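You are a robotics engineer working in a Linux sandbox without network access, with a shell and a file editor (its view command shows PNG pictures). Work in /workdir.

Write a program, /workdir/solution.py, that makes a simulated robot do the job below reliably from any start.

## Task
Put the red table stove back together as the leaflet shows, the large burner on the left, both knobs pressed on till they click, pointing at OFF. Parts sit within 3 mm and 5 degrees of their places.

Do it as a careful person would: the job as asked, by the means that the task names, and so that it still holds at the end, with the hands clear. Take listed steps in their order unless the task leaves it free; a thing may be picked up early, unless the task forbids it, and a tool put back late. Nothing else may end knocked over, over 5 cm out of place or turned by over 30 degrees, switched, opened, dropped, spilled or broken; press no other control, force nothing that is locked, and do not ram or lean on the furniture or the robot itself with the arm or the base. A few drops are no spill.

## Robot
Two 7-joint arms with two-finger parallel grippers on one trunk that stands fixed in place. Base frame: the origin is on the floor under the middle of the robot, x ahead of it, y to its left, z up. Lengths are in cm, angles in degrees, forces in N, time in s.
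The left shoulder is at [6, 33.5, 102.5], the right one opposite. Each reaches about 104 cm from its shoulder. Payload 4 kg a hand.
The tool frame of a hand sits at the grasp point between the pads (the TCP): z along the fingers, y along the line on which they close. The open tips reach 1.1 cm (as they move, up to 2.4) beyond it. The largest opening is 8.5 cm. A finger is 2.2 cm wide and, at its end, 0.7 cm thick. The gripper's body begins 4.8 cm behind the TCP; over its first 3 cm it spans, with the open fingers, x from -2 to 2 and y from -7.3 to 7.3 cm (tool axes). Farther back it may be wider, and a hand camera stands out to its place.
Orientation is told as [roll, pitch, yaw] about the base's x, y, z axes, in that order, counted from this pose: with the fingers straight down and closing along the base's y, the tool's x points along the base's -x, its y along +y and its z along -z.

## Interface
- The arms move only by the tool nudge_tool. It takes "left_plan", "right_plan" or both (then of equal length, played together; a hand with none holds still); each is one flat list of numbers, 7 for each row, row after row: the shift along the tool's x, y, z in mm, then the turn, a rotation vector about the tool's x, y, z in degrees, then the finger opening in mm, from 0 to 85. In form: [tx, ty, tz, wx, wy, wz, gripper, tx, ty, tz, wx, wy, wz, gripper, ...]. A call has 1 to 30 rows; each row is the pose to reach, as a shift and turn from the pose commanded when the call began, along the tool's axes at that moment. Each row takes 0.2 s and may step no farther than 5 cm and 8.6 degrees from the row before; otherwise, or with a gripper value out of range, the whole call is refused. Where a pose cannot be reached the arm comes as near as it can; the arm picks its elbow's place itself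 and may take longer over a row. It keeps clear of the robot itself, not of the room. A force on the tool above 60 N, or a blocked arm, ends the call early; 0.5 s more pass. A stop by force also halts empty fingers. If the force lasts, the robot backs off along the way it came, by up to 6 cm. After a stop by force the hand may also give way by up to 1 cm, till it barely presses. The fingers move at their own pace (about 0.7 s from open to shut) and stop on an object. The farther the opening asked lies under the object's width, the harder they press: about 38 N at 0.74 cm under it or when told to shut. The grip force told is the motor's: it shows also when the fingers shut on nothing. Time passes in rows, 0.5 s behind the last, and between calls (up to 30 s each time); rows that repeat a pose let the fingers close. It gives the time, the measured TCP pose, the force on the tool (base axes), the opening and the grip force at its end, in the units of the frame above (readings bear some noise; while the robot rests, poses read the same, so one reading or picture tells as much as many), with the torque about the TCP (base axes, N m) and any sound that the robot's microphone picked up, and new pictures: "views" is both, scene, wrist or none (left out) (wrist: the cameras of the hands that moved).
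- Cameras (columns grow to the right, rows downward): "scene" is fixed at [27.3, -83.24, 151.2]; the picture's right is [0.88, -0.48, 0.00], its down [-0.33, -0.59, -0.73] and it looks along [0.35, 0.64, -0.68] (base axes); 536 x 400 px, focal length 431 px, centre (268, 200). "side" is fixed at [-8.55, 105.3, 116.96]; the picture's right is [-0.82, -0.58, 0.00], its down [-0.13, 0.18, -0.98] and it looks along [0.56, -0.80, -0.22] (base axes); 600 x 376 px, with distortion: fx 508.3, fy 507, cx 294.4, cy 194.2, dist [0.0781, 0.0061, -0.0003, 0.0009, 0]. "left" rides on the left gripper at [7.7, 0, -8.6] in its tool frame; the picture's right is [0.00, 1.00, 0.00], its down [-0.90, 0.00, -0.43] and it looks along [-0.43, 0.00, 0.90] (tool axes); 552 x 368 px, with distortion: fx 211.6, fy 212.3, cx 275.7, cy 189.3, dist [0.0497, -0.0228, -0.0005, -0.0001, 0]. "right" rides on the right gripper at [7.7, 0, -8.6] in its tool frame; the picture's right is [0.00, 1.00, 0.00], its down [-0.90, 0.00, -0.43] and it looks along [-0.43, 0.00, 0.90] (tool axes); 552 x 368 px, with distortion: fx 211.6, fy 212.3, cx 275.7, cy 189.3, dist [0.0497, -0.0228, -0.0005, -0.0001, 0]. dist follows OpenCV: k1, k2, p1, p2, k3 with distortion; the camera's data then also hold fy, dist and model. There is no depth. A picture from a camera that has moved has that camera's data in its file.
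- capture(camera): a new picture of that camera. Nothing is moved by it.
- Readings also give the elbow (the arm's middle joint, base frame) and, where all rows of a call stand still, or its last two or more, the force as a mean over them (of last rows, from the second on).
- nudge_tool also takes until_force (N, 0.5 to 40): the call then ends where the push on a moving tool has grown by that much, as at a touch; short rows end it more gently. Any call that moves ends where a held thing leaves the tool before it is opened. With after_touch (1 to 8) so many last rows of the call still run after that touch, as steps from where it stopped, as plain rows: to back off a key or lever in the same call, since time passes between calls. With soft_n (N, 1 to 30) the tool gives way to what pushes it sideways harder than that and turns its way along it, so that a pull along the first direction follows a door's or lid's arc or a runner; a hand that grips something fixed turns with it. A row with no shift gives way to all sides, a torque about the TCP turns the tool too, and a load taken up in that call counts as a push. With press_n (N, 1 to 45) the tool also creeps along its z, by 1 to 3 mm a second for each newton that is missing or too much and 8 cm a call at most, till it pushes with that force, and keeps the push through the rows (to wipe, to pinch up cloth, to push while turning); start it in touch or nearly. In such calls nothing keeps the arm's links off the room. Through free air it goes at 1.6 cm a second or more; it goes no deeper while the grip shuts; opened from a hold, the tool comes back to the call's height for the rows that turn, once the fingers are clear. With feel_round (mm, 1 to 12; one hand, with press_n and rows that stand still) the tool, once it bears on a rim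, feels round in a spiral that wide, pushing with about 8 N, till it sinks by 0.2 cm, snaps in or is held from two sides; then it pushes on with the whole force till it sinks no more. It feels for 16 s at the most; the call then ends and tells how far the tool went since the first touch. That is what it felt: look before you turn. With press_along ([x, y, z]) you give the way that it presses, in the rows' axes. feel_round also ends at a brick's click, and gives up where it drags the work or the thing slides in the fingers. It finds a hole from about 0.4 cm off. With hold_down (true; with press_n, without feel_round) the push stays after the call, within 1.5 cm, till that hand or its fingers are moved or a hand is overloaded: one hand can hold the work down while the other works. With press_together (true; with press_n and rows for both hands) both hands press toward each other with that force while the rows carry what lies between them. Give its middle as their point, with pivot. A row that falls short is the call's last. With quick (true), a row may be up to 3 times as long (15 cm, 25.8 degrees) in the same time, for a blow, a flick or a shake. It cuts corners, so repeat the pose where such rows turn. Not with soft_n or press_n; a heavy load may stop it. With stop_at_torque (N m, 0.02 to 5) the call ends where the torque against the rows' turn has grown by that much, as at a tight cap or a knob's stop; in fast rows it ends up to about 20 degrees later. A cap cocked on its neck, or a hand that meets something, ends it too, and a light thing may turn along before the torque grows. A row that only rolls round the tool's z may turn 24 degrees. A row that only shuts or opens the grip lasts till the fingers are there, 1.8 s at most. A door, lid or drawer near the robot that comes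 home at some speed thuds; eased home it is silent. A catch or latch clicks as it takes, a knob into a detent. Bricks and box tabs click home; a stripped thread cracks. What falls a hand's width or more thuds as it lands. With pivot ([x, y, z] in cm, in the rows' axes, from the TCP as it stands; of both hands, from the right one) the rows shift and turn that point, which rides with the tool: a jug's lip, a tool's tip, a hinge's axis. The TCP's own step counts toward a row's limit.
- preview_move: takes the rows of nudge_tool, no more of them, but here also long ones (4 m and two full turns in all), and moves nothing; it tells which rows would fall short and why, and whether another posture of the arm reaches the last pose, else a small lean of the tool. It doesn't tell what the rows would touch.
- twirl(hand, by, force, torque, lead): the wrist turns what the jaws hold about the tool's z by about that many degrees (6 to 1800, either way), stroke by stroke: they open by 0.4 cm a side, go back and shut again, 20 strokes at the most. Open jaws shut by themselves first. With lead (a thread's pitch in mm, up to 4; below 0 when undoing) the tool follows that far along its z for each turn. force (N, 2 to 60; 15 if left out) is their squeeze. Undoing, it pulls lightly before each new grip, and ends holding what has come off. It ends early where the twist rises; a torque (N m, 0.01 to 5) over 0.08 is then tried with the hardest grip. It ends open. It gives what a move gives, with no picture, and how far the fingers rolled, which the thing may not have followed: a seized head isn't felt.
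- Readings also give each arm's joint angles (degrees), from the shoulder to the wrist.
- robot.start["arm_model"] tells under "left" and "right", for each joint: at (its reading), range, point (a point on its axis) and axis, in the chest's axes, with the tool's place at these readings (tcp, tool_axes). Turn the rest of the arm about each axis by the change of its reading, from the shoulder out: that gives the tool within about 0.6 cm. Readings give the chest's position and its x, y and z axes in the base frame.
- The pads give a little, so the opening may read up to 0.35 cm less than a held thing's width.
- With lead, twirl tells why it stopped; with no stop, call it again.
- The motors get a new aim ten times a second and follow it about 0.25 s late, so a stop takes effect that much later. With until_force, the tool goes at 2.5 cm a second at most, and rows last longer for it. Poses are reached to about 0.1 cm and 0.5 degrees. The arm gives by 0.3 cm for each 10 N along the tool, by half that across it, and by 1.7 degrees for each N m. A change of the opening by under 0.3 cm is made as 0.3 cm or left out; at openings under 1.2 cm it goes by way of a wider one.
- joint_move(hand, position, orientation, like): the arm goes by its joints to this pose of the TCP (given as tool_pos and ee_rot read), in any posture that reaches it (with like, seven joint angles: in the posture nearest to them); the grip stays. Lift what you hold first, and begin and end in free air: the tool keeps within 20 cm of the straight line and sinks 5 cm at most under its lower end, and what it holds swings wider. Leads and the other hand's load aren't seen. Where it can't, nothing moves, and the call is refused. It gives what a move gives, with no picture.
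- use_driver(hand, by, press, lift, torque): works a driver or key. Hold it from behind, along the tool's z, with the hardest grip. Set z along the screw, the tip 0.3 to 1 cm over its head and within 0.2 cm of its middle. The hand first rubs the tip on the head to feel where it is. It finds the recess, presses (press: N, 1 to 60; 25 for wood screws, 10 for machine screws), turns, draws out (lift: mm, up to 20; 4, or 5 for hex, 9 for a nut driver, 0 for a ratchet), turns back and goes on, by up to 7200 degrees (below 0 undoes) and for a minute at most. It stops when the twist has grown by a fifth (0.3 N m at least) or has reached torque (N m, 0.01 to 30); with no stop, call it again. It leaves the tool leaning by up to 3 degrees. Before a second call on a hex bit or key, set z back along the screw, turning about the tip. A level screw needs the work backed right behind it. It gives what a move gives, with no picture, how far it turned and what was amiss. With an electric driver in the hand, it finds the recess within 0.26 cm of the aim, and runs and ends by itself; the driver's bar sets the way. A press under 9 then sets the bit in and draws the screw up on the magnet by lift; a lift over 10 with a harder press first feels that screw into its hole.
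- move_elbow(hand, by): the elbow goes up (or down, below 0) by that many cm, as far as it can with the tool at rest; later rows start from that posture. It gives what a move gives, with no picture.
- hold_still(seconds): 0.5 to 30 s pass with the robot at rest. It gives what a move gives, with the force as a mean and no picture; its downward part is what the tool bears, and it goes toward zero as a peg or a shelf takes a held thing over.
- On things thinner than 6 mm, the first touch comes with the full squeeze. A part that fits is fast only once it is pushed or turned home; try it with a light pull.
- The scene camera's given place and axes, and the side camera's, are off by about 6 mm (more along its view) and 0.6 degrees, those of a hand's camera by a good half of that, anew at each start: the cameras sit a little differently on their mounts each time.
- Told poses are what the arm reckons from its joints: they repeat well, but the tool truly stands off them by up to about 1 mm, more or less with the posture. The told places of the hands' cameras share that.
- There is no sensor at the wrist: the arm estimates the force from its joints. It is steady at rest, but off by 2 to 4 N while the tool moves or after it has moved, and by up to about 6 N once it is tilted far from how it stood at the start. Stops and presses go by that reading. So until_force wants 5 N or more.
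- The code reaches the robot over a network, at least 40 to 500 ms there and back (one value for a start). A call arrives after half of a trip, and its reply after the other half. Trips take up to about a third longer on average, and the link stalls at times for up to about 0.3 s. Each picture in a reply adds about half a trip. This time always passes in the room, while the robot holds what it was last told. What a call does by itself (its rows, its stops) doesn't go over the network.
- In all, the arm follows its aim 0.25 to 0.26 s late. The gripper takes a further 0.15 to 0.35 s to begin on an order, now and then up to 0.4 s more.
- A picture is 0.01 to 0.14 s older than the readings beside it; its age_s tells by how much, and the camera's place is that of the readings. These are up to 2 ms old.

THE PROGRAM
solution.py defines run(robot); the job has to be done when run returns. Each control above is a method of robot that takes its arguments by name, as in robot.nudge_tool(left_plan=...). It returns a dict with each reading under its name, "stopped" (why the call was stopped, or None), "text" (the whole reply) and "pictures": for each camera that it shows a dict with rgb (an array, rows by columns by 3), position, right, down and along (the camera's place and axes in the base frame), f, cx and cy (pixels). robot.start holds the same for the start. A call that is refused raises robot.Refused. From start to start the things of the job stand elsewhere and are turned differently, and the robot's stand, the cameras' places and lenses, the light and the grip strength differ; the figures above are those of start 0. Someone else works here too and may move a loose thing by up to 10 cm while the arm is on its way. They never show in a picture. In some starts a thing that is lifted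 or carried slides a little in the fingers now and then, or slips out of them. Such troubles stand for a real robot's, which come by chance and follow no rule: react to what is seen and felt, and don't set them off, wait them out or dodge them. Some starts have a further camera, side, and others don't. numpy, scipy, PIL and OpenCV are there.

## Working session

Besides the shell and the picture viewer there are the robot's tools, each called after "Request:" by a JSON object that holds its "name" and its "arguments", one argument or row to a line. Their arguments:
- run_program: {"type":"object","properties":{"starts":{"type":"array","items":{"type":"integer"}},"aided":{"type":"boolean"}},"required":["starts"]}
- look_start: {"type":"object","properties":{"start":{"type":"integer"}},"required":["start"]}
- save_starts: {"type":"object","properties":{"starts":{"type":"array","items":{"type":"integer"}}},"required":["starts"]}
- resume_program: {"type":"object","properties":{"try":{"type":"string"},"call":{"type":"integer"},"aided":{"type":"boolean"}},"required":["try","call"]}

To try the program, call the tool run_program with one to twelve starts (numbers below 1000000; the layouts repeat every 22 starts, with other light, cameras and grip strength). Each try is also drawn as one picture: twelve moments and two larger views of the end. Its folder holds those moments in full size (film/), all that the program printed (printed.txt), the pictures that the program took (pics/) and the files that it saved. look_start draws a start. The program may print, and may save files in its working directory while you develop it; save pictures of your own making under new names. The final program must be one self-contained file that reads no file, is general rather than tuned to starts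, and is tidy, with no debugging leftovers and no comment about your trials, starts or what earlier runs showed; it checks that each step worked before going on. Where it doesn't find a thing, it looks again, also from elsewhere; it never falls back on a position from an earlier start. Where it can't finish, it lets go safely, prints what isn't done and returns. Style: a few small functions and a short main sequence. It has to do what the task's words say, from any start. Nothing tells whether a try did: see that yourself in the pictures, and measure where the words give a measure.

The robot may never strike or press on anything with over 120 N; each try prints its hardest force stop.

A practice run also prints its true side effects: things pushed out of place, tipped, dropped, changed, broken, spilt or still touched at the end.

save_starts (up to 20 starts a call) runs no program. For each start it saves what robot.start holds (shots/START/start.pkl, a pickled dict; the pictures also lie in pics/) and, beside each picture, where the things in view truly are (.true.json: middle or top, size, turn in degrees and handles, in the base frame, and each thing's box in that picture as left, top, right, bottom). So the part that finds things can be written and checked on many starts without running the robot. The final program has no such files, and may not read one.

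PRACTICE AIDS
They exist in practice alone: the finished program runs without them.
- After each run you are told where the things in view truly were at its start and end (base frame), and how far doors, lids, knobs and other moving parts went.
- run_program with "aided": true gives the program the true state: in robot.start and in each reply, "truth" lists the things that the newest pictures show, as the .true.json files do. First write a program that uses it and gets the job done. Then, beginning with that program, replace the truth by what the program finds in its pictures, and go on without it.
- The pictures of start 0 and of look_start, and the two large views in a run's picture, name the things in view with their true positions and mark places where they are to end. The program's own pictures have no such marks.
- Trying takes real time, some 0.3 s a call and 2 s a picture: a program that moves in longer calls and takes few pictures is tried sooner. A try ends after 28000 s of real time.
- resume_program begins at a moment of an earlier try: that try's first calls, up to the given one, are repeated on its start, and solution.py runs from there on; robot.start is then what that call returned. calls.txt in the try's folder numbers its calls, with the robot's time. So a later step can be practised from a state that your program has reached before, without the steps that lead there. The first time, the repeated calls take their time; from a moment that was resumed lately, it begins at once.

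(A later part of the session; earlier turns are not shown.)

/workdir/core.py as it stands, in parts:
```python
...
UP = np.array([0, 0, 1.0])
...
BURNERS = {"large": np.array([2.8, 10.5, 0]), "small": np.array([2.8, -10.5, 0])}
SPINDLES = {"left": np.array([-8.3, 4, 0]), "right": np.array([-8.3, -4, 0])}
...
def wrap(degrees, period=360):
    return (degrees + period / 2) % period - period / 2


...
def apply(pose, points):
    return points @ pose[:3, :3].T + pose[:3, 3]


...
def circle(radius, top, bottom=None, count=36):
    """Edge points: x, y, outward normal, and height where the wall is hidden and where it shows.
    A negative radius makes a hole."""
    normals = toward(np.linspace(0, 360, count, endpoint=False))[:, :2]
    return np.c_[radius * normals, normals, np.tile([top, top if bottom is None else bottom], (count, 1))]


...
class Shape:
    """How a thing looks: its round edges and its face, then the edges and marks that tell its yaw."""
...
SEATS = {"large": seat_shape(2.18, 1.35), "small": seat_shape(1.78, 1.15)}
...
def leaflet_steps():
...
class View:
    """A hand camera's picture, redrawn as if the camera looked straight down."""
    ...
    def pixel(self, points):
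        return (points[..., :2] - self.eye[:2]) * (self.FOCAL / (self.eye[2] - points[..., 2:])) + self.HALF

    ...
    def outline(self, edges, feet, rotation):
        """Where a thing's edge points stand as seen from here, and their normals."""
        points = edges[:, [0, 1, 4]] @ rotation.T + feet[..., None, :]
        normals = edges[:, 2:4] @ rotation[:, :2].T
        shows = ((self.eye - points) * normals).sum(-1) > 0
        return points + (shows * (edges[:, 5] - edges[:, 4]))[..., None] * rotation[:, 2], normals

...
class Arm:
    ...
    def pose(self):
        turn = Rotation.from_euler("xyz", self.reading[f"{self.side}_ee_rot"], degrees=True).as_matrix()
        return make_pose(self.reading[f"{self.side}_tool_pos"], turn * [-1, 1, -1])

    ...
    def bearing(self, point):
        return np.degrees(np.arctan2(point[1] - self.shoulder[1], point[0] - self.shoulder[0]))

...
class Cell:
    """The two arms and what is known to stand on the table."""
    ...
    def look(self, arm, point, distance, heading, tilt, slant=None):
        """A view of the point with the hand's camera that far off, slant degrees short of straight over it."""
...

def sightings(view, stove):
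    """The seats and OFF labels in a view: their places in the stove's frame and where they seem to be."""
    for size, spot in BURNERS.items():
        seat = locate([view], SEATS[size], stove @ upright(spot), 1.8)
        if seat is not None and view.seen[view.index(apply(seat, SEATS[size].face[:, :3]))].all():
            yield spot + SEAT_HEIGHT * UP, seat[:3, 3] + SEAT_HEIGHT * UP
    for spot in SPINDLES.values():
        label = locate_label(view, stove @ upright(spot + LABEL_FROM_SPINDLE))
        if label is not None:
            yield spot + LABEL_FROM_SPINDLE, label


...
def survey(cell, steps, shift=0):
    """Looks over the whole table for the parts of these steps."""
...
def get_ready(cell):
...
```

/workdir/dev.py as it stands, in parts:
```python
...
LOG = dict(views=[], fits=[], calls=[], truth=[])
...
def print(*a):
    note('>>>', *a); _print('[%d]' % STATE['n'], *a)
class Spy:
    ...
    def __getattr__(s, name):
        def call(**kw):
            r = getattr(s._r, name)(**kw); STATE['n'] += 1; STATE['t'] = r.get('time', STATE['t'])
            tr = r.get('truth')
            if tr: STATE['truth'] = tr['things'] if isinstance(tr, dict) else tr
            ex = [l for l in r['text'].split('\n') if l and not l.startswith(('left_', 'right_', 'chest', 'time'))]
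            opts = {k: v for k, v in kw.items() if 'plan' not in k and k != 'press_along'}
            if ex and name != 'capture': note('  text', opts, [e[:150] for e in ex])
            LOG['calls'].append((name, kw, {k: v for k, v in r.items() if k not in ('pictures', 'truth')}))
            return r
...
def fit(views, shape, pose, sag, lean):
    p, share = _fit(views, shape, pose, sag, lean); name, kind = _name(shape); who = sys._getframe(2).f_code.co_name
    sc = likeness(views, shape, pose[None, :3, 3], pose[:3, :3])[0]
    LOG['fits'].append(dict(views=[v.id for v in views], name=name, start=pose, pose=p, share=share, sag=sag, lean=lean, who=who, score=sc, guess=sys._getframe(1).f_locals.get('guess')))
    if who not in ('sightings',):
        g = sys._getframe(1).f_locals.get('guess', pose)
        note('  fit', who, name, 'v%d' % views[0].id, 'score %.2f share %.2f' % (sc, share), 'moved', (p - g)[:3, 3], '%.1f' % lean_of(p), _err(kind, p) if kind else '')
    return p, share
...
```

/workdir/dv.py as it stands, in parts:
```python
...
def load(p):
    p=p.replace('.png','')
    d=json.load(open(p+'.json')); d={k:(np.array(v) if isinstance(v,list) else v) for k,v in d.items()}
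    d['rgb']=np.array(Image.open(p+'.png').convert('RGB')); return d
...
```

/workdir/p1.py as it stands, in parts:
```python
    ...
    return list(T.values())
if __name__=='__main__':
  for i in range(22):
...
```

```bash
cd /workdir && ls runs/013_start5/pics | sed -n 9,16p; cat runs/013_start5/pics/$(ls runs/013_start5/pics | sed -n 9p); cat dv2.py | head -40; cat mont.py
```

```text
005_left.json
005_left.png
006_right.json
006_right.png
010_left.json
010_left.png
012_left.json
012_left.png
{"position": [65.24, 36.0, 117.1], "right": [-0.0055, -1.0, 0.0043], "down": [-1.0, 0.0055, -0.0019], "along": [0.0018, -0.0043, -1.0], "f": 211.6, "cx": 275.7, "cy": 189.3, "fy": 212.3, "dist": [0.0497, -0.0228, -0.0005, -0.0001, 0], "model": "radial", "age_s": 0.042}from vis import *
from dv import load, tile
import json, glob
from PIL import Image
np.set_printoptions(precision=2,suppress=True,linewidth=200)
a=np.radians(25.5); CAM=np.array([[0,1,0],[-np.cos(a),0,-np.sin(a)],[-np.sin(a),0,np.cos(a)]])
def mkview(f,mount=np.zeros(6),w=8.5,balance=np.ones(3)):
    c=load(f); A=np.array([c['right'],c['down'],c['along']]); R=A.T@CAM; p=c['position']-R@[7.7,0,-8.6]
    v=View(c,np.array(mount),balance,finger_outlines(p,R,w)); v.f=f; return v
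def crop(v,centre,half,size=260,shape=None,pose=None,mask=True,gain=1):
    c=v.pixel(np.array(centre[:3])); h=half*v.FOCAL/(v.eye[2]-centre[2]); k=size/2/h
    M=np.array([[k,0,size/2-k*c[0]],[0,k,size/2-k*c[1]]])
    im=v.rgb*gain
    if mask: im=im+(1-v.seen[...,None])*np.float32([0,0,60])
    im=np.uint8(np.clip(cv2.warpAffine(np.float32(im),M,(size,size),flags=cv2.INTER_CUBIC),0,255))
    if shape is not None:
        P,_=v.outline(np.r_[shape.rims,shape.spokes],pose[:3],attitude(pose))
        for q in v.pixel(P)@M[:,:2].T+M[:,2]: cv2.circle(im,(int(round(q[0]*16)),int(round(q[1]*16))),14,(0,255,0),-1,cv2.LINE_AA,4)
    return im
def locate(v,shape,guess,search,slack):
    feet=grid(guess,search,search,.1); s=likeness([v],shape,feet); pose=np.r_[feet[s.argmax()],0,0,0]
    if shape.marks is not None: pose[3]=best_yaw([v],shape,pose[:3])
    p,q=fit(v,shape,pose,np.array(slack)); return p,q,s.max()
import sys
from PIL import Image, ImageDraw
# usage: mont.py out cols scale files...
out,cols,sc=sys.argv[1],int(sys.argv[2]),float(sys.argv[3]); fs=sys.argv[4:]
ims=[Image.open(f).convert('RGB') for f in fs]
w,h=int(max(i.width for i in ims)*sc),int(max(i.height for i in ims)*sc)
W=Image.new('RGB',(w*cols,h*((len(ims)+cols-1)//cols)))
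for k,(i,f) in enumerate(zip(ims,fs)):
    i=i.resize((int(i.width*sc),int(i.height*sc)),Image.LANCZOS); ImageDraw.Draw(i).text((3,3),f.split('/')[-1],fill=(0,255,0))
    W.paste(i,((k%cols)*w,(k//cols)*h))
W.save(out)
```

```bash
cd /workdir && cat > rv.py <<'E'
"""Offline access to a run's views. usage: rv.py run out view...  (draws fits of those views)"""
import sys, glob, json, pickle, numpy as np, cv2
from PIL import Image
import core
from core import *
np.set_printoptions(precision=2,suppress=True,linewidth=200)
KINDS={k.name:k for k in dict.fromkeys(s.kind for s in leaflet_steps())}
def rundir(r):
    g=sorted(glob.glob(f'runs/{r}*')); return g[0]
class Run:
    def __init__(s,r):
        s.d=rundir(r); s.L=pickle.load(open(s.d+'/log.pkl','rb')); s.cache={}
        s.pics=[(f,json.load(open(f))) for f in sorted(glob.glob(s.d+'/pics/*.json')) if 'true' not in f and ('left' in f or 'right' in f)]
        s.order={}; k=-1; last=None; s.files=[]
        for v in s.L['views']:
            if v['call']!=last:
                j=k+1
                while j<len(s.pics) and norm(np.array(s.pics[j][1]['position'])-v['position'])>0.02: j+=1
                if j<len(s.pics): k=j
            last=v['call']; s.files.append(s.pics[k])
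    def picture(s,i):
        f,c=s.files[i]; c=dict(c); c['rgb']=np.array(Image.open(f[:-5]+'.png').convert('RGB')); return c
    def view(s,i):
        v=s.L['views'][i]; w=View(s.picture(i),v['mount'],v['balance'],v['hidden']); w.id=i; w.truth=v['truth']; return w
def crop(v,centre,half,size=300,shape=None,pose=None,mask=True,gain=1,extra=()):
    c=v.pixel(np.array(centre[:3])); h=half*v.FOCAL/(v.eye[2]-centre[2]); k=size/2/h
    M=np.array([[k,0,size/2-k*c[0]],[0,k,size/2-k*c[1]]])
    im=v.rgb*gain
    if mask: im=im+(1-v.seen[...,None])*np.float32([0,0,60])
    im=np.uint8(np.clip(cv2.warpAffine(np.float32(im),M,(size,size),flags=cv2.INTER_CUBIC),0,255))
    for sh,po,col in ([(shape,pose,(0,255,0))] if shape is not None else [])+list(extra):
        P,_=v.outline(np.r_[sh.rims,sh.spokes],po[:3,3],po[:3,:3])
        for q in v.pixel(P)@M[:,:2].T+M[:,2]: cv2.circle(im,(int(round(q[0]*16)),int(round(q[1]*16))),14,col,-1,cv2.LINE_AA,4)
    return np.ascontiguousarray(im[::-1,::-1].transpose(1,0,2))
def label(im,t):
    cv2.putText(im,t,(3,12),0,0.42,(255,255,0),1,cv2.LINE_AA); return im
def tile(ims,cols,out):
    h,w=max(i.shape[0] for i in ims),max(i.shape[1] for i in ims); W=np.zeros((h*((len(ims)+cols-1)//cols),w*cols,3),np.uint8)
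    for k,i in enumerate(ims): W[k//cols*h:k//cols*h+i.shape[0],k%cols*w:k%cols*w+i.shape[1]]=i
    Image.fromarray(W).save(out)
def shape_of(name):
    if name in KINDS: return KINDS[name].shape
    if 'seat' in name: return SEATS[name.split()[0]]
if __name__=='__main__':
    R=Run(sys.argv[1]); ims=[]
    for i in map(int,sys.argv[3:]):
        v=R.view(i); fs=[f for f in R.L['fits'] if i in f['views'] and f['who']!='sightings']
        if not fs: ims.append(label(cv2.resize(R.picture(i)['rgb'],(320,213)),f'v{i}'))
        for f in fs[:2]:
            sh=f.get('shape') or shape_of(f['name']); r=np.abs(sh.rims[:,:2]).max() if sh else 7
            ims.append(label(crop(v,f['pose'][:3,3]+UP,r*1.25+1.2,320,sh,f['pose']),f"v{i} {f['who']} {f['name']} {f['share']:.2f}"))
    tile(ims,4,sys.argv[2])
E
python3 rv.py 013_start5 tmp/a.png 24 25 26 27 28 29 31 32 36 37 39 40
```

```text
(no output)
```

View /workdir/tmp/a.png

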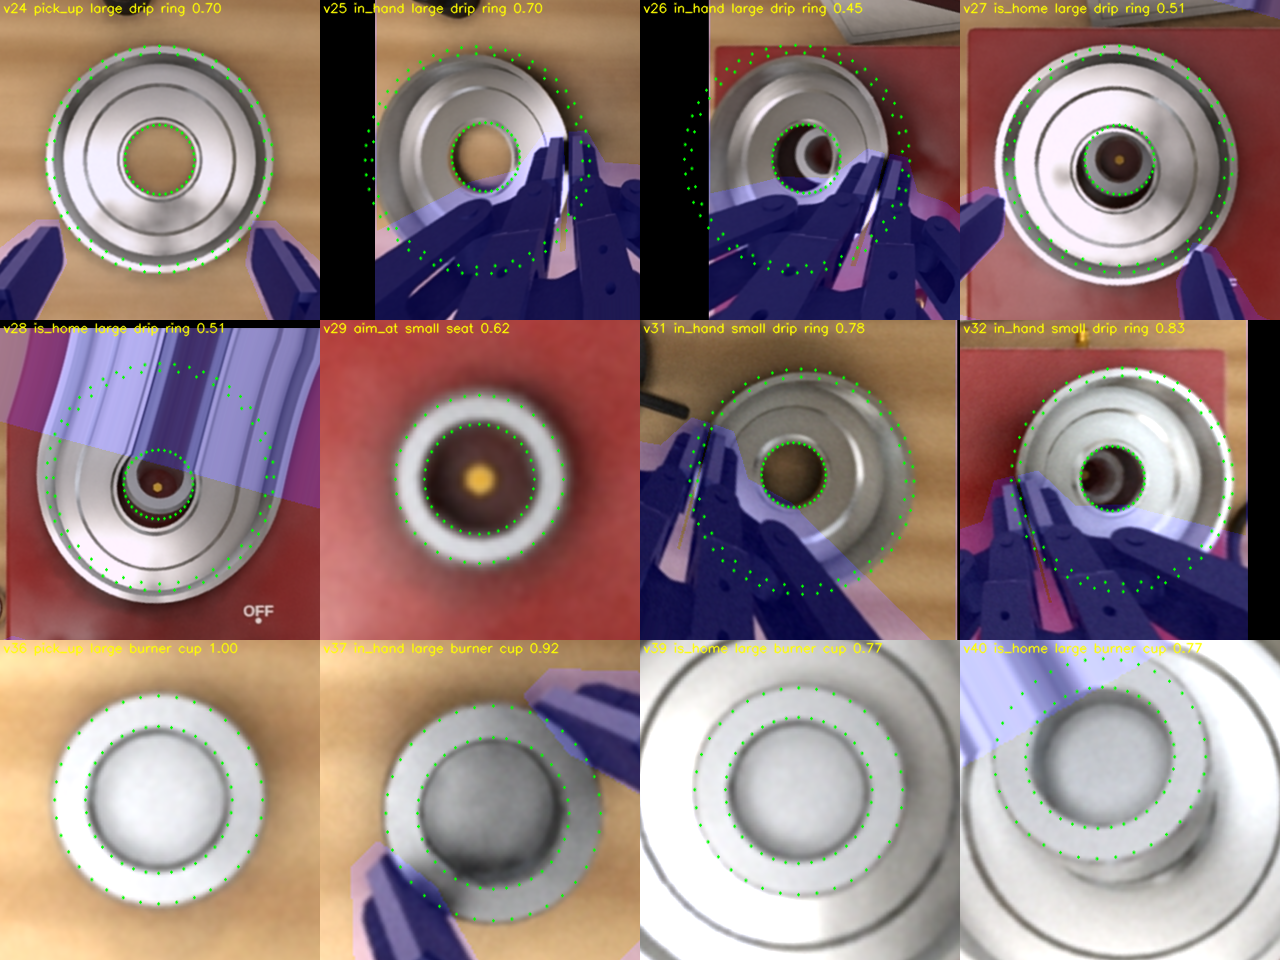

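```bash
cd /workdir && python3 - <<'E'
import pickle,numpy as np
from core import *
np.set_printoptions(precision=3,suppress=True,linewidth=200)
L=pickle.load(open('runs/013_start5/log.pkl','rb'))
for n in list(range(52,68))+list(range(78,94))+list(range(103,118)):
    name,kw,r=L['calls'][n-1]
    if name!='nudge_tool': continue
    side='left' if 'left_plan' in kw else 'right'; rows=np.array(kw[side+'_plan']).reshape(-1,7)
    print(n,len(rows),rows[-1].round(2),r[side+'_tool_pos'],r[side+'_ee_rot'],r[side+'_contact_force'],r[side+'_gripper_width'],r[side+'_grip_force'])
E
```

```text
52 6 [34.78 78.08 20.45 17.19  0.06  5.96 15.  ] [62.84, 28.16, 79.41] [-19.2, 19.0, 173.5] [0.2, 1.3, -0.6] 1.52 0.1
53 4 [-0.81  0.34  0.18 -0.1  -0.04 -0.07 15.  ] [62.75, 28.13, 79.27] [-19.2, 19.0, 173.5] [0.6, 1.6, 0.2] 1.52 0.1
54 4 [ 0.46 -0.38 -0.67 -0.1  -0.04 -0.07 15.  ] [62.75, 28.13, 79.38] [-19.2, 19.1, 173.5] [0.8, 1.3, 0.4] 1.52 0.0
55 4 [ 0.1  -0.04  0.31 -0.1  -0.14 -0.04 15.  ] [62.81, 28.18, 79.35] [-19.2, 19.0, 173.5] [0.7, 1.7, 0.4] 1.52 0.1
56 8 [-8.88  0.4  23.18 -0.1  -0.04 -0.07 15.  ] [62.67, 28.91, 77.03] [-18.9, 18.8, 173.9] [0.0, 1.2, 1.4] 1.52 0.1
57 3 [-0.  0.  0.  0. -0.  0.  0.] [62.78, 28.95, 76.93] [-18.9, 18.8, 173.9] [-0.3, 2.4, 1.7] 0.48 29.7
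58 6 [  3.87  -3.68 -10.75   0.    -0.     0.     0.  ] [62.73, 28.92, 78.2] [-18.9, 18.8, 174.0] [0.7, 0.9, 0.2] 0.44 29.9
60 24 [ 167.66  254.99 -108.8    -4.04    4.73   14.      0.  ] [74.94, -0.13, 85.57] [-19.7, 18.8, 158.3] [0.0, 0.3, 0.3] 0.44 30.1
62 4 [-1.72  2.98  6.17  0.21 -0.21 -0.02  0.  ] [74.99, -0.33, 84.88] [-19.9, 18.6, 158.6] [1.4, 1.7, 1.2] 0.44 29.6
63 4 [-0.63 -0.93  0.22 -0.09  0.08  0.18  0.  ] [74.93, -0.19, 84.88] [-19.9, 18.6, 158.5] [-0.1, 1.4, 0.5] 0.44 29.7
64 4 [ 0.38  0.2   0.18 -0.06  0.05  0.09  0.  ] [74.96, -0.17, 84.86] [-19.9, 18.7, 158.0] [0.4, 1.6, 1.1] 0.44 29.4
65 11 [-5.98  6.66 17.16  0.1  -0.21 -0.33  0.  ] [75.07, -0.38, 83.89] [-20.1, 19.1, 158.1] [0.9, -0.3, 3.1] 0.44 29.5
66 5 [ 0.  0.  0.  0.  0. -0.  0.] [75.12, -0.6, 83.09] [-22.0, 18.9, 157.9] [0.6, 0.7, 4.8] 0.48 30.1
67 3 [ 0.  0.  0. -0.  0. -0. 15.] [75.11, -0.62, 83.11] [-22.1, 18.9, 157.8] [0.1, -0.1, 2.4] 1.48 0.1
78 6 [ 35.79 -68.75  20.15 -16.88  -0.13  -5.98  15.  ] [62.88, -46.29, 79.42] [19.1, 19.1, 171.3] [0.8, 0.4, 1.7] 1.52 0.1
79 4 [-0.27 -0.44  0.46  0.06 -0.07 -0.14 15.  ] [62.86, -46.29, 79.31] [19.1, 19.1, 171.3] [-0.3, 0.5, 0.8] 1.52 0.0
80 4 [ 0.28 -0.15 -0.47  0.06 -0.07 -0.14 15.  ] [62.91, -46.16, 79.42] [19.1, 19.1, 171.3] [0.6, 0.0, 0.2] 1.52 0.1
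81 4 [-0.36  0.83  0.87  0.06 -0.07 -0.14 15.  ] [62.89, -46.31, 79.3] [18.7, 18.8, 171.7] [0.7, 0.3, -0.2] 1.52 0.1
82 8 [-8.51 -0.09 22.8  -0.47  0.09  0.31 15.  ] [62.63, -46.99, 76.93] [19.3, 18.7, 171.4] [0.5, -0.5, 0.0] 1.52 0.0
83 3 [ 0.  0.  0. -0. -0. -0.  0.] [62.63, -46.99, 76.94] [19.3, 18.6, 171.4] [0.4, -0.4, 0.3] 0.4 28.9
84 6 [  3.83   3.76 -10.73  -0.    -0.     0.     0.  ] [62.67, -47.02, 78.21] [19.2, 18.7, 171.3] [-0.3, 1.0, -1.3] 0.36 29.0
86 17 [ -44.19 -163.15 -139.17    4.47    4.47  -11.97    0.  ] [59.01, -26.27, 84.05] [19.2, 19.2, -175.3] [0.1, 0.6, -0.9] 0.36 29.0
87 17 [ 167.27 -156.91   -9.72    5.78    5.33  -14.91    0.  ] [74.85, -9.7, 85.45] [18.8, 19.2, -158.5] [-0.9, 1.2, 0.5] 0.36 28.9
89 4 [-1.39 -1.88  5.26 -0.57 -0.18 -0.08  0.  ] [74.94, -9.71, 84.94] [19.7, 19.0, -158.3] [1.1, 1.0, -0.9] 0.36 28.6
90 4 [-0.47 -0.65  0.31  0.26 -0.06  0.17  0.  ] [74.87, -9.6, 84.84] [19.6, 19.0, -158.3] [0.4, 0.9, -0.4] 0.36 28.5
91 4 [ 0.09  0.85 -0.08  0.16 -0.06  0.17  0.  ] [74.91, -9.69, 84.92] [19.1, 18.9, -158.5] [0.0, 1.9, 0.2] 0.36 29.2
92 11 [-6.04 -5.9  16.39 -0.27  0.1   0.02  0.  ] [74.92, -9.69, 83.08] [19.6, 19.0, -158.7] [0.8, 1.8, 1.5] 0.36 29.0
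93 3 [ 0.  0.  0. -0.  0. -0. 15.] [74.92, -9.69, 83.09] [19.6, 19.0, -158.8] [0.5, 1.6, 1.3] 1.48 0.1
103 6 [30.39 -2.49 26.25 -0.    0.1  -0.   70.  ] [55.28, 18.96, 80.23] [0.0, 19.9, -135.0] [0.6, 0.2, 0.3] 6.99 0.2
104 4 [-0.08  0.19  0.75 -0.    0.1  -0.   70.  ] [55.32, 18.97, 80.1] [0.0, 19.9, -135.0] [0.2, 0.9, -0.3] 6.99 0.0
105 4 [ 0.03 -0.02 -0.59 -0.    0.1  -0.   70.  ] [55.32, 18.97, 80.11] [0.0, 19.9, -135.0] [0.0, 0.9, -0.4] 6.99 0.1
106 4 [-0.01 -0.02 -0.49 -0.    0.1  -0.   70.  ] [55.3, 18.96, 80.21] [0.0, 20.4, -135.0] [-0.7, -0.1, 0.1] 6.99 0.1
107 9 [-8.87  0.05 23.95 -0.   -0.4   0.   70.  ] [55.32, 18.95, 77.65] [0.0, 20.0, -135.0] [0.7, 0.0, -0.1] 6.99 0.0
108 3 [ 0.  0. -0.  0.  0.  0.  0.] [55.32, 18.96, 77.66] [0.0, 20.0, -135.0] [0.7, 0.0, -0.3] 5.36 32.5
109 6 [  4.1    0.   -11.28   0.     0.     0.     0.  ] [55.28, 18.92, 78.89] [0.0, 20.0, -135.0] [0.6, 0.0, -2.5] 5.36 33.0
111 21 [ 74.84 246.14 -52.26  -5.14   0.    14.11   0.  ] [76.43, 5.27, 86.31] [0.0, 20.1, -149.8] [0.5, -0.8, -2.2] 5.36 32.3
113 4 [-2.76 -0.33  6.44 -0.08 -0.1   0.21  0.  ] [76.32, 5.28, 85.59] [0.1, 19.7, -150.2] [0.3, 1.3, -0.8] 5.36 32.8
114 4 [ 0.56  0.3  -0.01  0.16  0.3  -0.17  0.  ] [76.46, 5.22, 85.59] [0.1, 20.2, -150.2] [-1.1, -0.5, -1.2] 5.36 32.3
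115 4 [-0.3  -0.91 -0.33  0.16 -0.2  -0.17  0.  ] [76.4, 5.32, 85.65] [0.1, 20.2, -149.7] [0.5, -0.5, -2.0] 5.36 32.0
116 10 [-6.37  0.22 16.23 -0.01 -0.2   0.3   0.  ] [76.38, 5.29, 84.14] [-0.2, 19.8, -149.8] [-0.7, -0.7, 3.5] 5.36 32.5
117 3 [ 0.  0.  0. -0.  0. -0. 68.] [76.32, 5.27, 83.88] [-0.2, 19.8, -150.3] [1.2, 2.2, 0.1] 6.76 0.1
```

```bash
cd /workdir && python3 - <<'E'
s=open('dev.py').read()
s=s.replace("if l and not l.startswith(('left_', 'right_', 'chest', 'time'))]","if l and not l.startswith(('left_', 'right_', 'chest', 'time')) and 'joints allow' not in l]")
s=s.replace("name=name, start=pose,","name=name, shape=(shape.rims, shape.face, shape.spokes, shape.marks), start=pose,")
open('dev.py','w').write(s)
s=open('rv.py').read()
s=s.replace("sh=f.get('shape') or shape_of(f['name'])","sh=Shape(*f['shape']) if 'shape' in f else shape_of(f['name'])")
open('rv.py','w').write(s)
E
cat > g1.py <<'E'

def _run(robot):
    cell, steps = Cell(robot), leaflet_steps()
    get_ready(cell); survey(cell, steps)
    targets = [(p.kind.name, p.pose[:3, 3] + UP * p.kind.height / 2, 13 + p.kind.radius) for p in cell.loose]
    targets += [(n + ' seat', apply(cell.stove, s + UP), 14) for n, s in BURNERS.items()] + [('spindle', apply(cell.stove, SPINDLES['left'] + [1, 0, 0.5]), 14), ('spindle', apply(cell.stove, SPINDLES['right'] + [1, 0, 0.5]), 14)]
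    LOG['targets'] = []
    for arm in cell.arms:
        for name, p, d in targets:
            if (p[1] > cell.stove[1, 3]) != (arm.sign > 0): continue
            ids = []
            for swing, tilt, slant in ((0, 20, 0), (-45, 42, 22), (45, 42, 22), (10, 60, 42), (-60, 58, 38)):
                v = cell.look(arm, p, d, arm.bearing(p) + swing * arm.sign, tilt, slant); ids.append(v.id)
            LOG['targets'].append((name, p, ids))
    LOG['stove'] = cell.stove
E
cat core.py dev.py g1.py > solution.py
```

```text
(no output)
```

Request:
{"name": "run_program", "arguments": {
  "starts": [11],
  "aided": true
}}

```text
start 11: the program crashed; ended at 342 s after 181 calls; force stops 0; side effects: none; picture: runs/014_start11/film.png
truly, at the start (base frame, cm): large drip ring middle [57.5, 46.2, 74.6], turned -177.0 degrees; large burner cup middle [71.0, 55.5, 75.4], turned 80.0 degrees; large burner crown middle [54.8, -15.7, 74.8], turned -132.0 degrees; large burner cap middle [56.7, 23.6, 74.6], turned -131.0 degrees; large pan support middle [81.8, 39.7, 76.7], turned -85.0 degrees; stove knob bezel middle [61.0, 33.9, 74.4], turned 110.0 degrees; small drip ring middle [72.0, -46.3, 74.6], turned -175.0 degrees; small burner cup middle [58.4, -29.6, 75.4], turned 98.0 degrees; small burner crown middle [54.5, 5.6, 74.8], turned 103.0 degrees; small burner cap middle [56.5, -2.3, 74.6], turned -68.0 degrees; small pan support middle [95.5, -34.4, 76.7], turned -76.0 degrees; stove knob bezel middle [59.9, -45.1, 74.4], turned 99.0 degrees; black stove knob middle [68.5, 33.1, 75.2], turned -83.0 degrees; black stove knob middle [53.5, -23.7, 75.2], turned 1.0 degrees; red table stove middle [74.0, 0.0, 77.9], turned -90.0 degrees
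truly, at the end (base frame, cm): large drip ring middle [57.5, 46.2, 74.6], turned -177.0 degrees; large burner cup middle [71.0, 55.5, 75.4], turned 80.0 degrees; large burner crown middle [54.8, -15.7, 74.8], turned -132.0 degrees; large burner cap middle [56.7, 23.6, 74.6], turned -131.0 degrees; large pan support middle [81.8, 39.7, 76.7], turned -85.0 degrees; stove knob bezel middle [61.0, 33.9, 74.4], turned 110.0 degrees; small drip ring middle [72.0, -46.3, 74.6], turned -175.0 degrees; small burner cup middle [58.4, -29.6, 75.4], turned 98.0 degrees; small burner crown middle [54.5, 5.6, 74.8], turned 103.0 degrees; small burner cap middle [56.5, -2.3, 74.6], turned -68.0 degrees; small pan support middle [95.5, -34.4, 76.7], turned -76.0 degrees; stove knob bezel middle [59.9, -45.1, 74.4], turned 99.0 degrees; black stove knob middle [68.5, 33.1, 75.2], turned -83.0 degrees; black stove knob middle [53.5, -23.7, 75.2], turned 1.0 degrees
Traceback (most recent call last):
  File "solution.py", line 1101, in run
    try: _run(Spy(robot))
         ~~~~^^^^^^^^^^^^
  File "solution.py", line 1116, in _run
    v = cell.look(arm, p, d, arm.bearing(p) + swing * arm.sign, tilt, slant); ids.append(v.id)
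  File "solution.py", line 643, in look
    self.travel(arm, stance)
    ~~~~~~~~~~~^^^^^^^^^^^^^
  File "solution.py", line 602, in travel
    arm.follow([*path, stance])
    ~~~~~~~~~~^^^^^^^^^^^^^^^^^
  File "solution.py", line 1095, in _f
    r = _follow(s, stances, pace, **o); e = s.stance - stances[-1]
  File "solution.py", line 511, in follow
    if self.command(np.transpose([np.interp(along, marks, column) for column in path.T]), **options):
       ~~~~~~~~~~~~^^^^^^^^^^^^^^^^^^^^^^^^^^^^^^^^^^^^^^^^^^^^^^^^^^^^^^^^^^^^^^^^^^^^^^^^^^^^^^^^^
  File "solution.py", line 497, in command
    raise Setback(stopped)
<run_path>.Setback: stopped in row 7 (right hand): the arm was blocked (upper arm on something outside); the commanded pose is now the measured one
```

```bash
cd /workdir && tail -5 runs/014_start11/log.txt | cut -c1-300; grep calib runs/014_start11/log.txt; python3 - <<'E'
import pickle,numpy as np
L=pickle.load(open('runs/014_start11/log.pkl','rb'))
print([(t[0],t[1].round(0).tolist()) for t in L['targets']])
for name,kw,r in L['calls'][-5:]:
    if name=='nudge_tool': print(r['right_tool_pos'],r['right_ee_rot'],r['right_elbow'],r['right_joint angles'])
E
```

```text
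[175 334s]   text {} ['right hand out of reach, approached as far as the arm can: row 7 (row 7: joint 4, 6 at its end (1 is at the shoulder); short by 1.3 cm and 7.0 degrees']
[175 334s]   follow travel {} off [ 0.33  0.81  2.51 -6.79 -4.1  -0.21] F [3.6, 0.2, 2.3] w 8.52
[177 335s]   text {} ['right hand out of reach, approached as far as the arm can: row 1 (row 1: joint 4, 6 at its end (1 is at the shoulder); short by 0.7 cm and 0.0 degrees']
[177 335s]   follow travel {} off [ -4.77   6.24   1.94 -76.88   1.    -0.26] F [2.4, -0.1, 1.8] w 8.52
[181 342s]   text {} ['the right upper arm leant on something, up to 31 N', 'stops so far: 1', 'stopped in row 7 (right hand): the arm was blocked (upper arm on something outside); the commanded pose is now the measured one']
[17 39s] calib left [ 0.08 -0.26 -0.04  0.08 -0.43 -0.19] [73.98 -0.05 80.06] -0.17 [0.77 0.74 0.7 ]
[28 61s] calib right [ 0.07 -0.1   0.31  0.28  0.09  0.1 ] [73.99  0.03 80.01] -0.03 [1.01 0.93 0.86]
[('bezel', [61.0, 34.0, 74.0]), ('large burner cup', [71.0, 55.0, 75.0]), ('knob', [69.0, 33.0, 75.0]), ('large pan support', [82.0, 40.0, 77.0]), ('large burner cap', [57.0, 24.0, 75.0]), ('large drip ring', [58.0, 46.0, 75.0]), ('small burner crown', [55.0, 6.0, 75.0]), ('large seat', [77.0, 11.0, 81.0]), ('spindle', [67.0, 4.0, 81.0]), ('small burner cap', [56.0, -2.0, 75.0]), ('small burner cup', [59.0, -30.0, 75.0]), ('knob', [54.0, -24.0, 75.0]), ('large burner crown', [55.0, -16.0, 75.0])]
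[48.97, -15.9, 79.83] [0.5, 59.0, -176.4] [47.8, -31.81, 107.5] [2.8, 83.9, -58.0, 144.8, -35.1, -117.7, 34.1]
[67.94, -45.21, 82.8] [0.2, 20.0, 169.7] [32.72, -60.99, 119.09] [-45.0, 67.6, -72.9, 86.5, -98.2, -62.4, 128.8]
[67.24, -47.57, 81.74] [0.8, 30.9, -168.1] [26.3, -66.3, 118.19] [-57.2, 68.9, -71.5, 96.0, -94.2, -42.6, 150.7]
```

View /workdir/runs/014_start11/film.png

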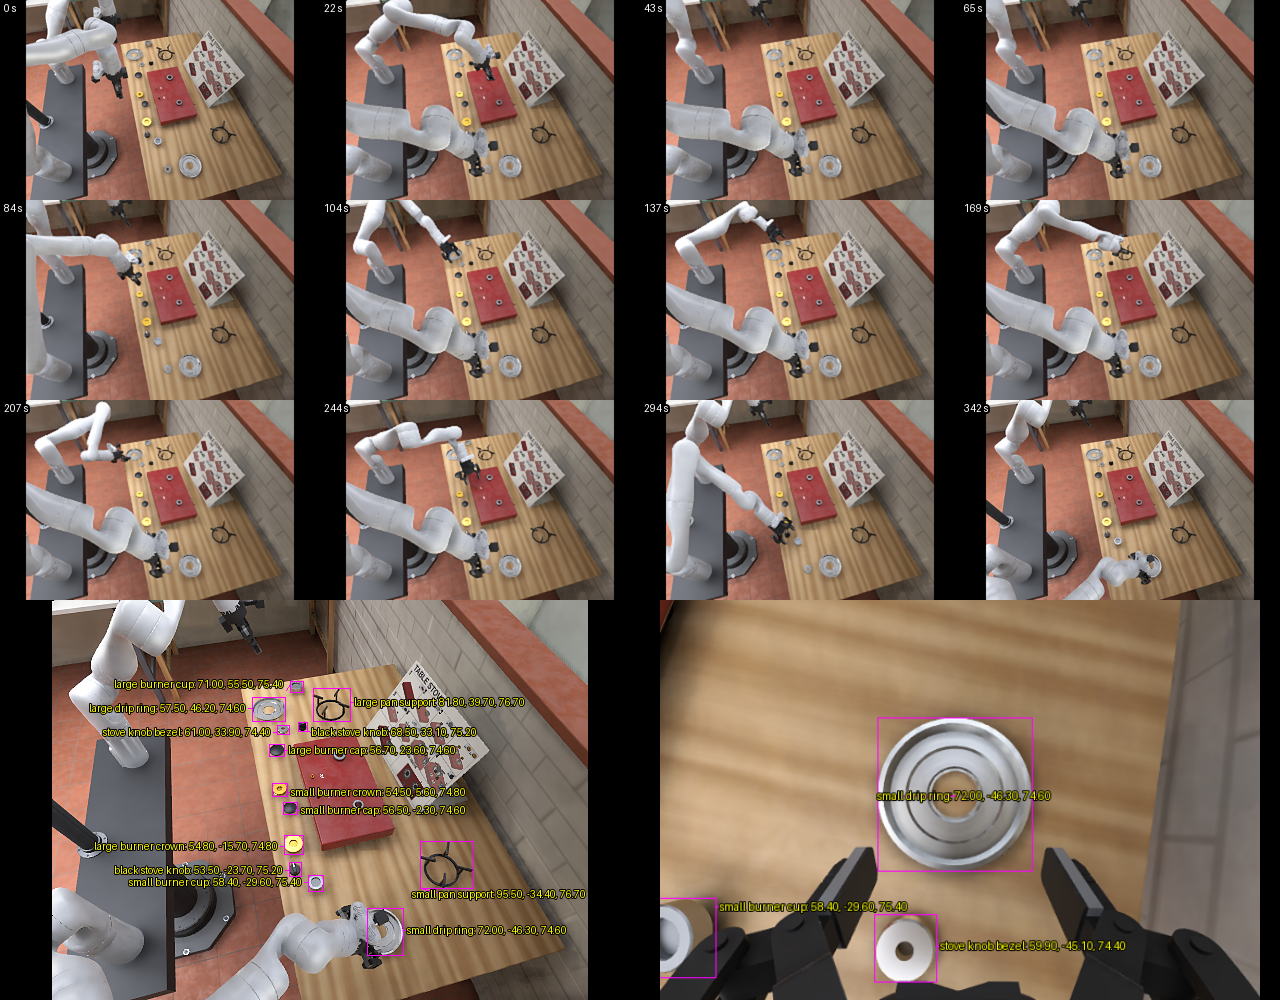

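```bash
cd /workdir; python3 - <<'E'
import pickle,numpy as np
from core import *
np.set_printoptions(precision=0,suppress=True,linewidth=200)
L=pickle.load(open('runs/014_start11/log.pkl','rb'))
for n,(name,kw,r) in enumerate(L['calls']):
    if name!='nudge_tool' or not(3<n<46 or n>140): continue
    side='left' if 'left_plan' in kw else 'right'
    a=Arm(type('R',(),{'start':r}),side); s=a.stance
    print(n+1,side[0],s,'tw %.0f'%wrap(s[3]-a.bearing(s)),np.array(r[side+'_elbow']),np.array(r[side+'_joint angles']))
import json
st=pickle.load(open('shots/0/start.pkl','rb')); 
for j in st['arm_model']['right']['joints'] if 'joints' in st['arm_model']['right'] else []: print(j)
E
cat kin.py
```

```text
5 r [ 56. -46. 104. -10.  20.  -0.] tw 4 [ 16. -38. 143.] [-24.  16. -12.  93.   3.  51.   2.]
6 l [74.  0. 97. -0. 25.  0.] tw 26 [ 35.  18. 129.] [ 28.  51.  -8.  47.  22.  62. -39.]
8 l [ 70.  -1.  88. -28.  35.  -0.] tw 0 [ 34.  24. 132.] [ 19.  45. -15.  83.  30.  20. -24.]
10 l [ 72.   4.  94. -77.  25.   0.] tw -52 [ 43.  34. 123.] [ -0.  62. -52.  44.  26.  70.  47.]
12 l [ 68.   6.  84. -13.  48.   0.] tw 11 [ 29.  12. 131.] [ 43.  47.  22. 107.  -1. -18. -20.]
14 l [68.  1. 87. 30. 20.  0.] tw 58 [ 30.   5. 123.] [ 50.  60.  42.  53. -20.  65. -53.]
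16 l [ 64.   2.  86. -18.  12.   0.] tw 11 [ 31.  13. 130.] [ 40.  50.  22.  69. -18.  53.   0.]
18 l [ 56.  46. 104.  10.  20.   0.] tw -4 [ 18.  32. 143.] [  9.  17.  33.  94. -16.  53.  19.]
19 r [70.  1. 88. 29. 35.  0.] tw 0 [ 34. -23. 132.] [ 21.  45. -13.  83.  24.  19. -19.]
21 r [72. -3. 94. 77. 25. -0.] tw 52 [ 43. -33. 123.] [  1.  61. -48.  43.  22.  70.  48.]
23 r [68. -6. 84. 13. 48. -0.] tw -10 [ 29. -13. 131.] [ 41.  46.  19. 106.  -4. -17. -16.]
25 r [ 68.  -1.  87. -30.  20.   0.] tw -58 [ 30.  -5. 123.] [ 51.  60.  44.  53. -23.  65. -52.]
27 r [65. -2. 86. 17. 12. -0.] tw -11 [ 31. -12. 129.] [ 41.  50.  24.  67. -20.  55.   1.]
29 r [ 56. -46. 104. -10.  20.   0.] tw 5 [ 19. -31. 142.] [ 11.  18.  36.  94. -18.  54.  21.]
30 l [ 53.  -4.  94. -25.  18.   0.] tw 14 [ 20.  15. 138.] [ 53.  33.  20.  86. -10.  45.  -7.]
32 l [ 53.  17.  96. -10.  15.  -0.] tw 9 [ 19.  24. 141.] [ 37.  22.  23. 100. -10.  45.  -1.]
34 l [ 75.  38. 100.  -0.  28.   0.] tw -4 [ 31.  31. 136.] [  7.  36.  22.  72. -23.  47.  20.]
36 l [ 59.  42. 100.  -0.  15.  -0.] tw -9 [ 23.  32. 141.] [  6.  24.  25.  90. -18.  55.  25.]
38 l [ 56.  46. 104.  10.  20.   0.] tw -4 [ 18.  32. 143.] [  6.  16.  30.  94. -14.  53.  18.]
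39 r [53.  4. 93. 25. 18. -0.] tw -14 [ 20. -14. 137.] [ 55.  34.  22.  86. -12.  45.  -6.]
41 r [ 53. -17.  96.  10.  15.   0.] tw -10 [ 19. -23. 141.] [ 40.  22.  28. 100. -13.  45.   2.]
43 r [ 75. -38. 100.   0.  28.  -0.] tw 4 [ 31. -30. 136.] [  9.  36.  26.  73. -26.  48.  22.]
45 r [ 59. -42. 100.  -0.  15.   0.] tw 9 [ 23. -32. 141.] [  7.  24.  27.  90. -18.  55.  25.]
143 r [ 51.  -1.  79. -13.  42.   0.] tw -49 [ 34. -14. 128.] [ 35.  54. -31. 107. -86. -61.  36.]
145 r [51. -4. 77. 22. 63. -0.] tw -11 [ 40. -14. 119.] [ 31.  67. -16. 136. -20. -89.   7.]
147 r [57. -8. 83. 92. 58. -0.] tw 66 [ 41. -34. 126.] [ -1.  56.   2.  92. 110. -66. -35.]
149 r [ 54. -30.  80.   4.  20.  -0.] tw -0 [ 30. -39. 136.] [-12.  37. -21. 118.  63.  14. -60.]
151 r [ 55. -34.  78.  49.  42.   0.] tw 50 [ 34. -45. 131.] [-22.  47.   4. 118.  92. -44. -24.]
153 r [ 54. -26.  78. -41.  42.   0.] tw -50 [ 20.   1. 123.] [ 68.  60.  54. 120. -44.   5. -36.]
155 r [ 53. -28.  81. -14.  58.   0.] tw -20 [ 30.  -5. 123.] [ 51.  60.  32. 145. -21. -60. -40.]
157 r [ 53. -29.  80.  -8.  58.  -0.] tw -14 [ 44. -51. 101.] [ -25.   93.  -70.  145.  -26. -117.   58.]
159 r [ 49. -24.  79.  12.  20.   0.] tw 0 [ 38. -58. 113.] [-36.  77. -88. 126. -80. -77.  99.]
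161 r [ 51. -28.  78.  57.  42.  -0.] tw 50 [ 27. -62. 125.] [-53.  58. -48. 123. -43.   3. 125.]
163 r [ 49. -21.  79. -33.  42.   0.] tw -50 [ 45. -33. 118.] [  2.  69. -64. 124. -77. -96.  22.]
165 r [ 48. -23.  79. -11.  56.   0.] tw -25 [ 48. -33. 109.] [   1.   82.  -58.  145.  -48. -118.   22.]
167 r [ 49. -23.  79. -10.  56.  -0.] tw -25 [ 48. -34. 109.] [   0.   81.  -59.  145.  -48. -117.   23.]
169 r [ 51. -17.  80.  20.  20.   0.] tw 0 [ 40. -50. 121.] [-25.  64. -76. 119. -86. -60. 103.]
171 r [ 52. -21.  79.  65.  42.   0.] tw 50 [ 32. -55. 127.] [-39.  55. -42. 118. -51.   9. 129.]
173 r [ 50. -13.  78. -25.  42.   0.] tw -50 [ 46. -28. 116.] [  8.  73. -66. 119. -73. -98.  28.]
175 r [ 49. -16.  80.   3.  59.  -0.] tw -19 [ 48. -32. 107.] [   3.   84.  -57.  145.  -35. -118.   33.]
177 r [ 49. -16.  80.   3.  59.  -0.] tw -19 [ 48. -32. 108.] [   3.   84.  -58.  145.  -35. -118.   34.]
179 r [ 68. -45.  83. -10.  20.  -0.] tw 0 [ 33. -61. 119.] [-45.  68. -73.  86. -98. -62. 129.]
181 r [ 67. -48.  82.  11.  31.  -1.] tw 24 [ 26. -66. 118.] [-57.  69. -72.  96. -94. -43. 151.]
import numpy as np,pickle
from scipy.optimize import least_squares
from lib0 import *
def fk(m,q,chest=(0,0,102.48)):
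    R=np.eye(3);t=np.zeros(3);pts=[]
    for a,p,q0,qi in zip(m['axis'],m['point'],m['at'],q):
        pts.append(R@p+t+chest)
        r=Rot.from_rotvec(np.array(a)/np.linalg.norm(a)*(qi-q0),degrees=True).as_matrix()
        t=t+R@(p-r@np.array(p));R=R@r
    return R@m['tcp']+t+chest,R@np.array(m['tool_axes']).T,pts
def ik(m,p,R,q0):
    def f(q):
        P,Q,_=fk(m,q); return np.r_[P-p,Rot.from_matrix(Q.T@R).as_rotvec(degrees=True),0.001*(q-q0)]
    return least_squares(f,q0).x
if __name__=='__main__':
    np.set_printoptions(precision=1,suppress=True,linewidth=200)
    for i in range(22):
        s=pickle.load(open(f'shots/{i}/start.pkl','rb'))
        print(i,s['left_joint angles'],s['right_joint angles'])
    for side,sg in (('left',1),('right',-1)):
        m=s['arm_model'][side]
        q=ik(m,[48,38*sg,108],frame(0,25.5),np.array([-15,15,-15,100,0,40,0.]));print(q,fk(m,q))
```

```bash
cd /workdir && cat > g2.py <<'E'
from rv import *
R=Run('014_start11'); T=R.L['targets']; ims=[]
sel=[int(a) for a in sys.argv[1:]]
for k in sel:
    name,p,ids=T[k]
    for i in (ids[0],ids[1],ids[3]):
        pic=R.picture(i); v=R.view(i); ray=v.axes@(p-v.eye); u,w=pic['f']*ray[:2]/ray[2]+[pic['cx'],pic['cy']]
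        rad=(KINDS[name].radius if name in KINDS else 2.6)*1.15+.4; h=rad*pic['f']/ray[2]; k2=200/h
        M=np.array([[k2,0,200-k2*u],[0,k2,200-k2*w]]); ims.append(label(cv2.warpAffine(pic['rgb'],M,(400,400),flags=cv2.INTER_CUBIC),f'{name} v{i}'))
tile(ims,3,'tmp/a.png')
E
python3 g2.py 5 3 2
```

```text
(no output)
```

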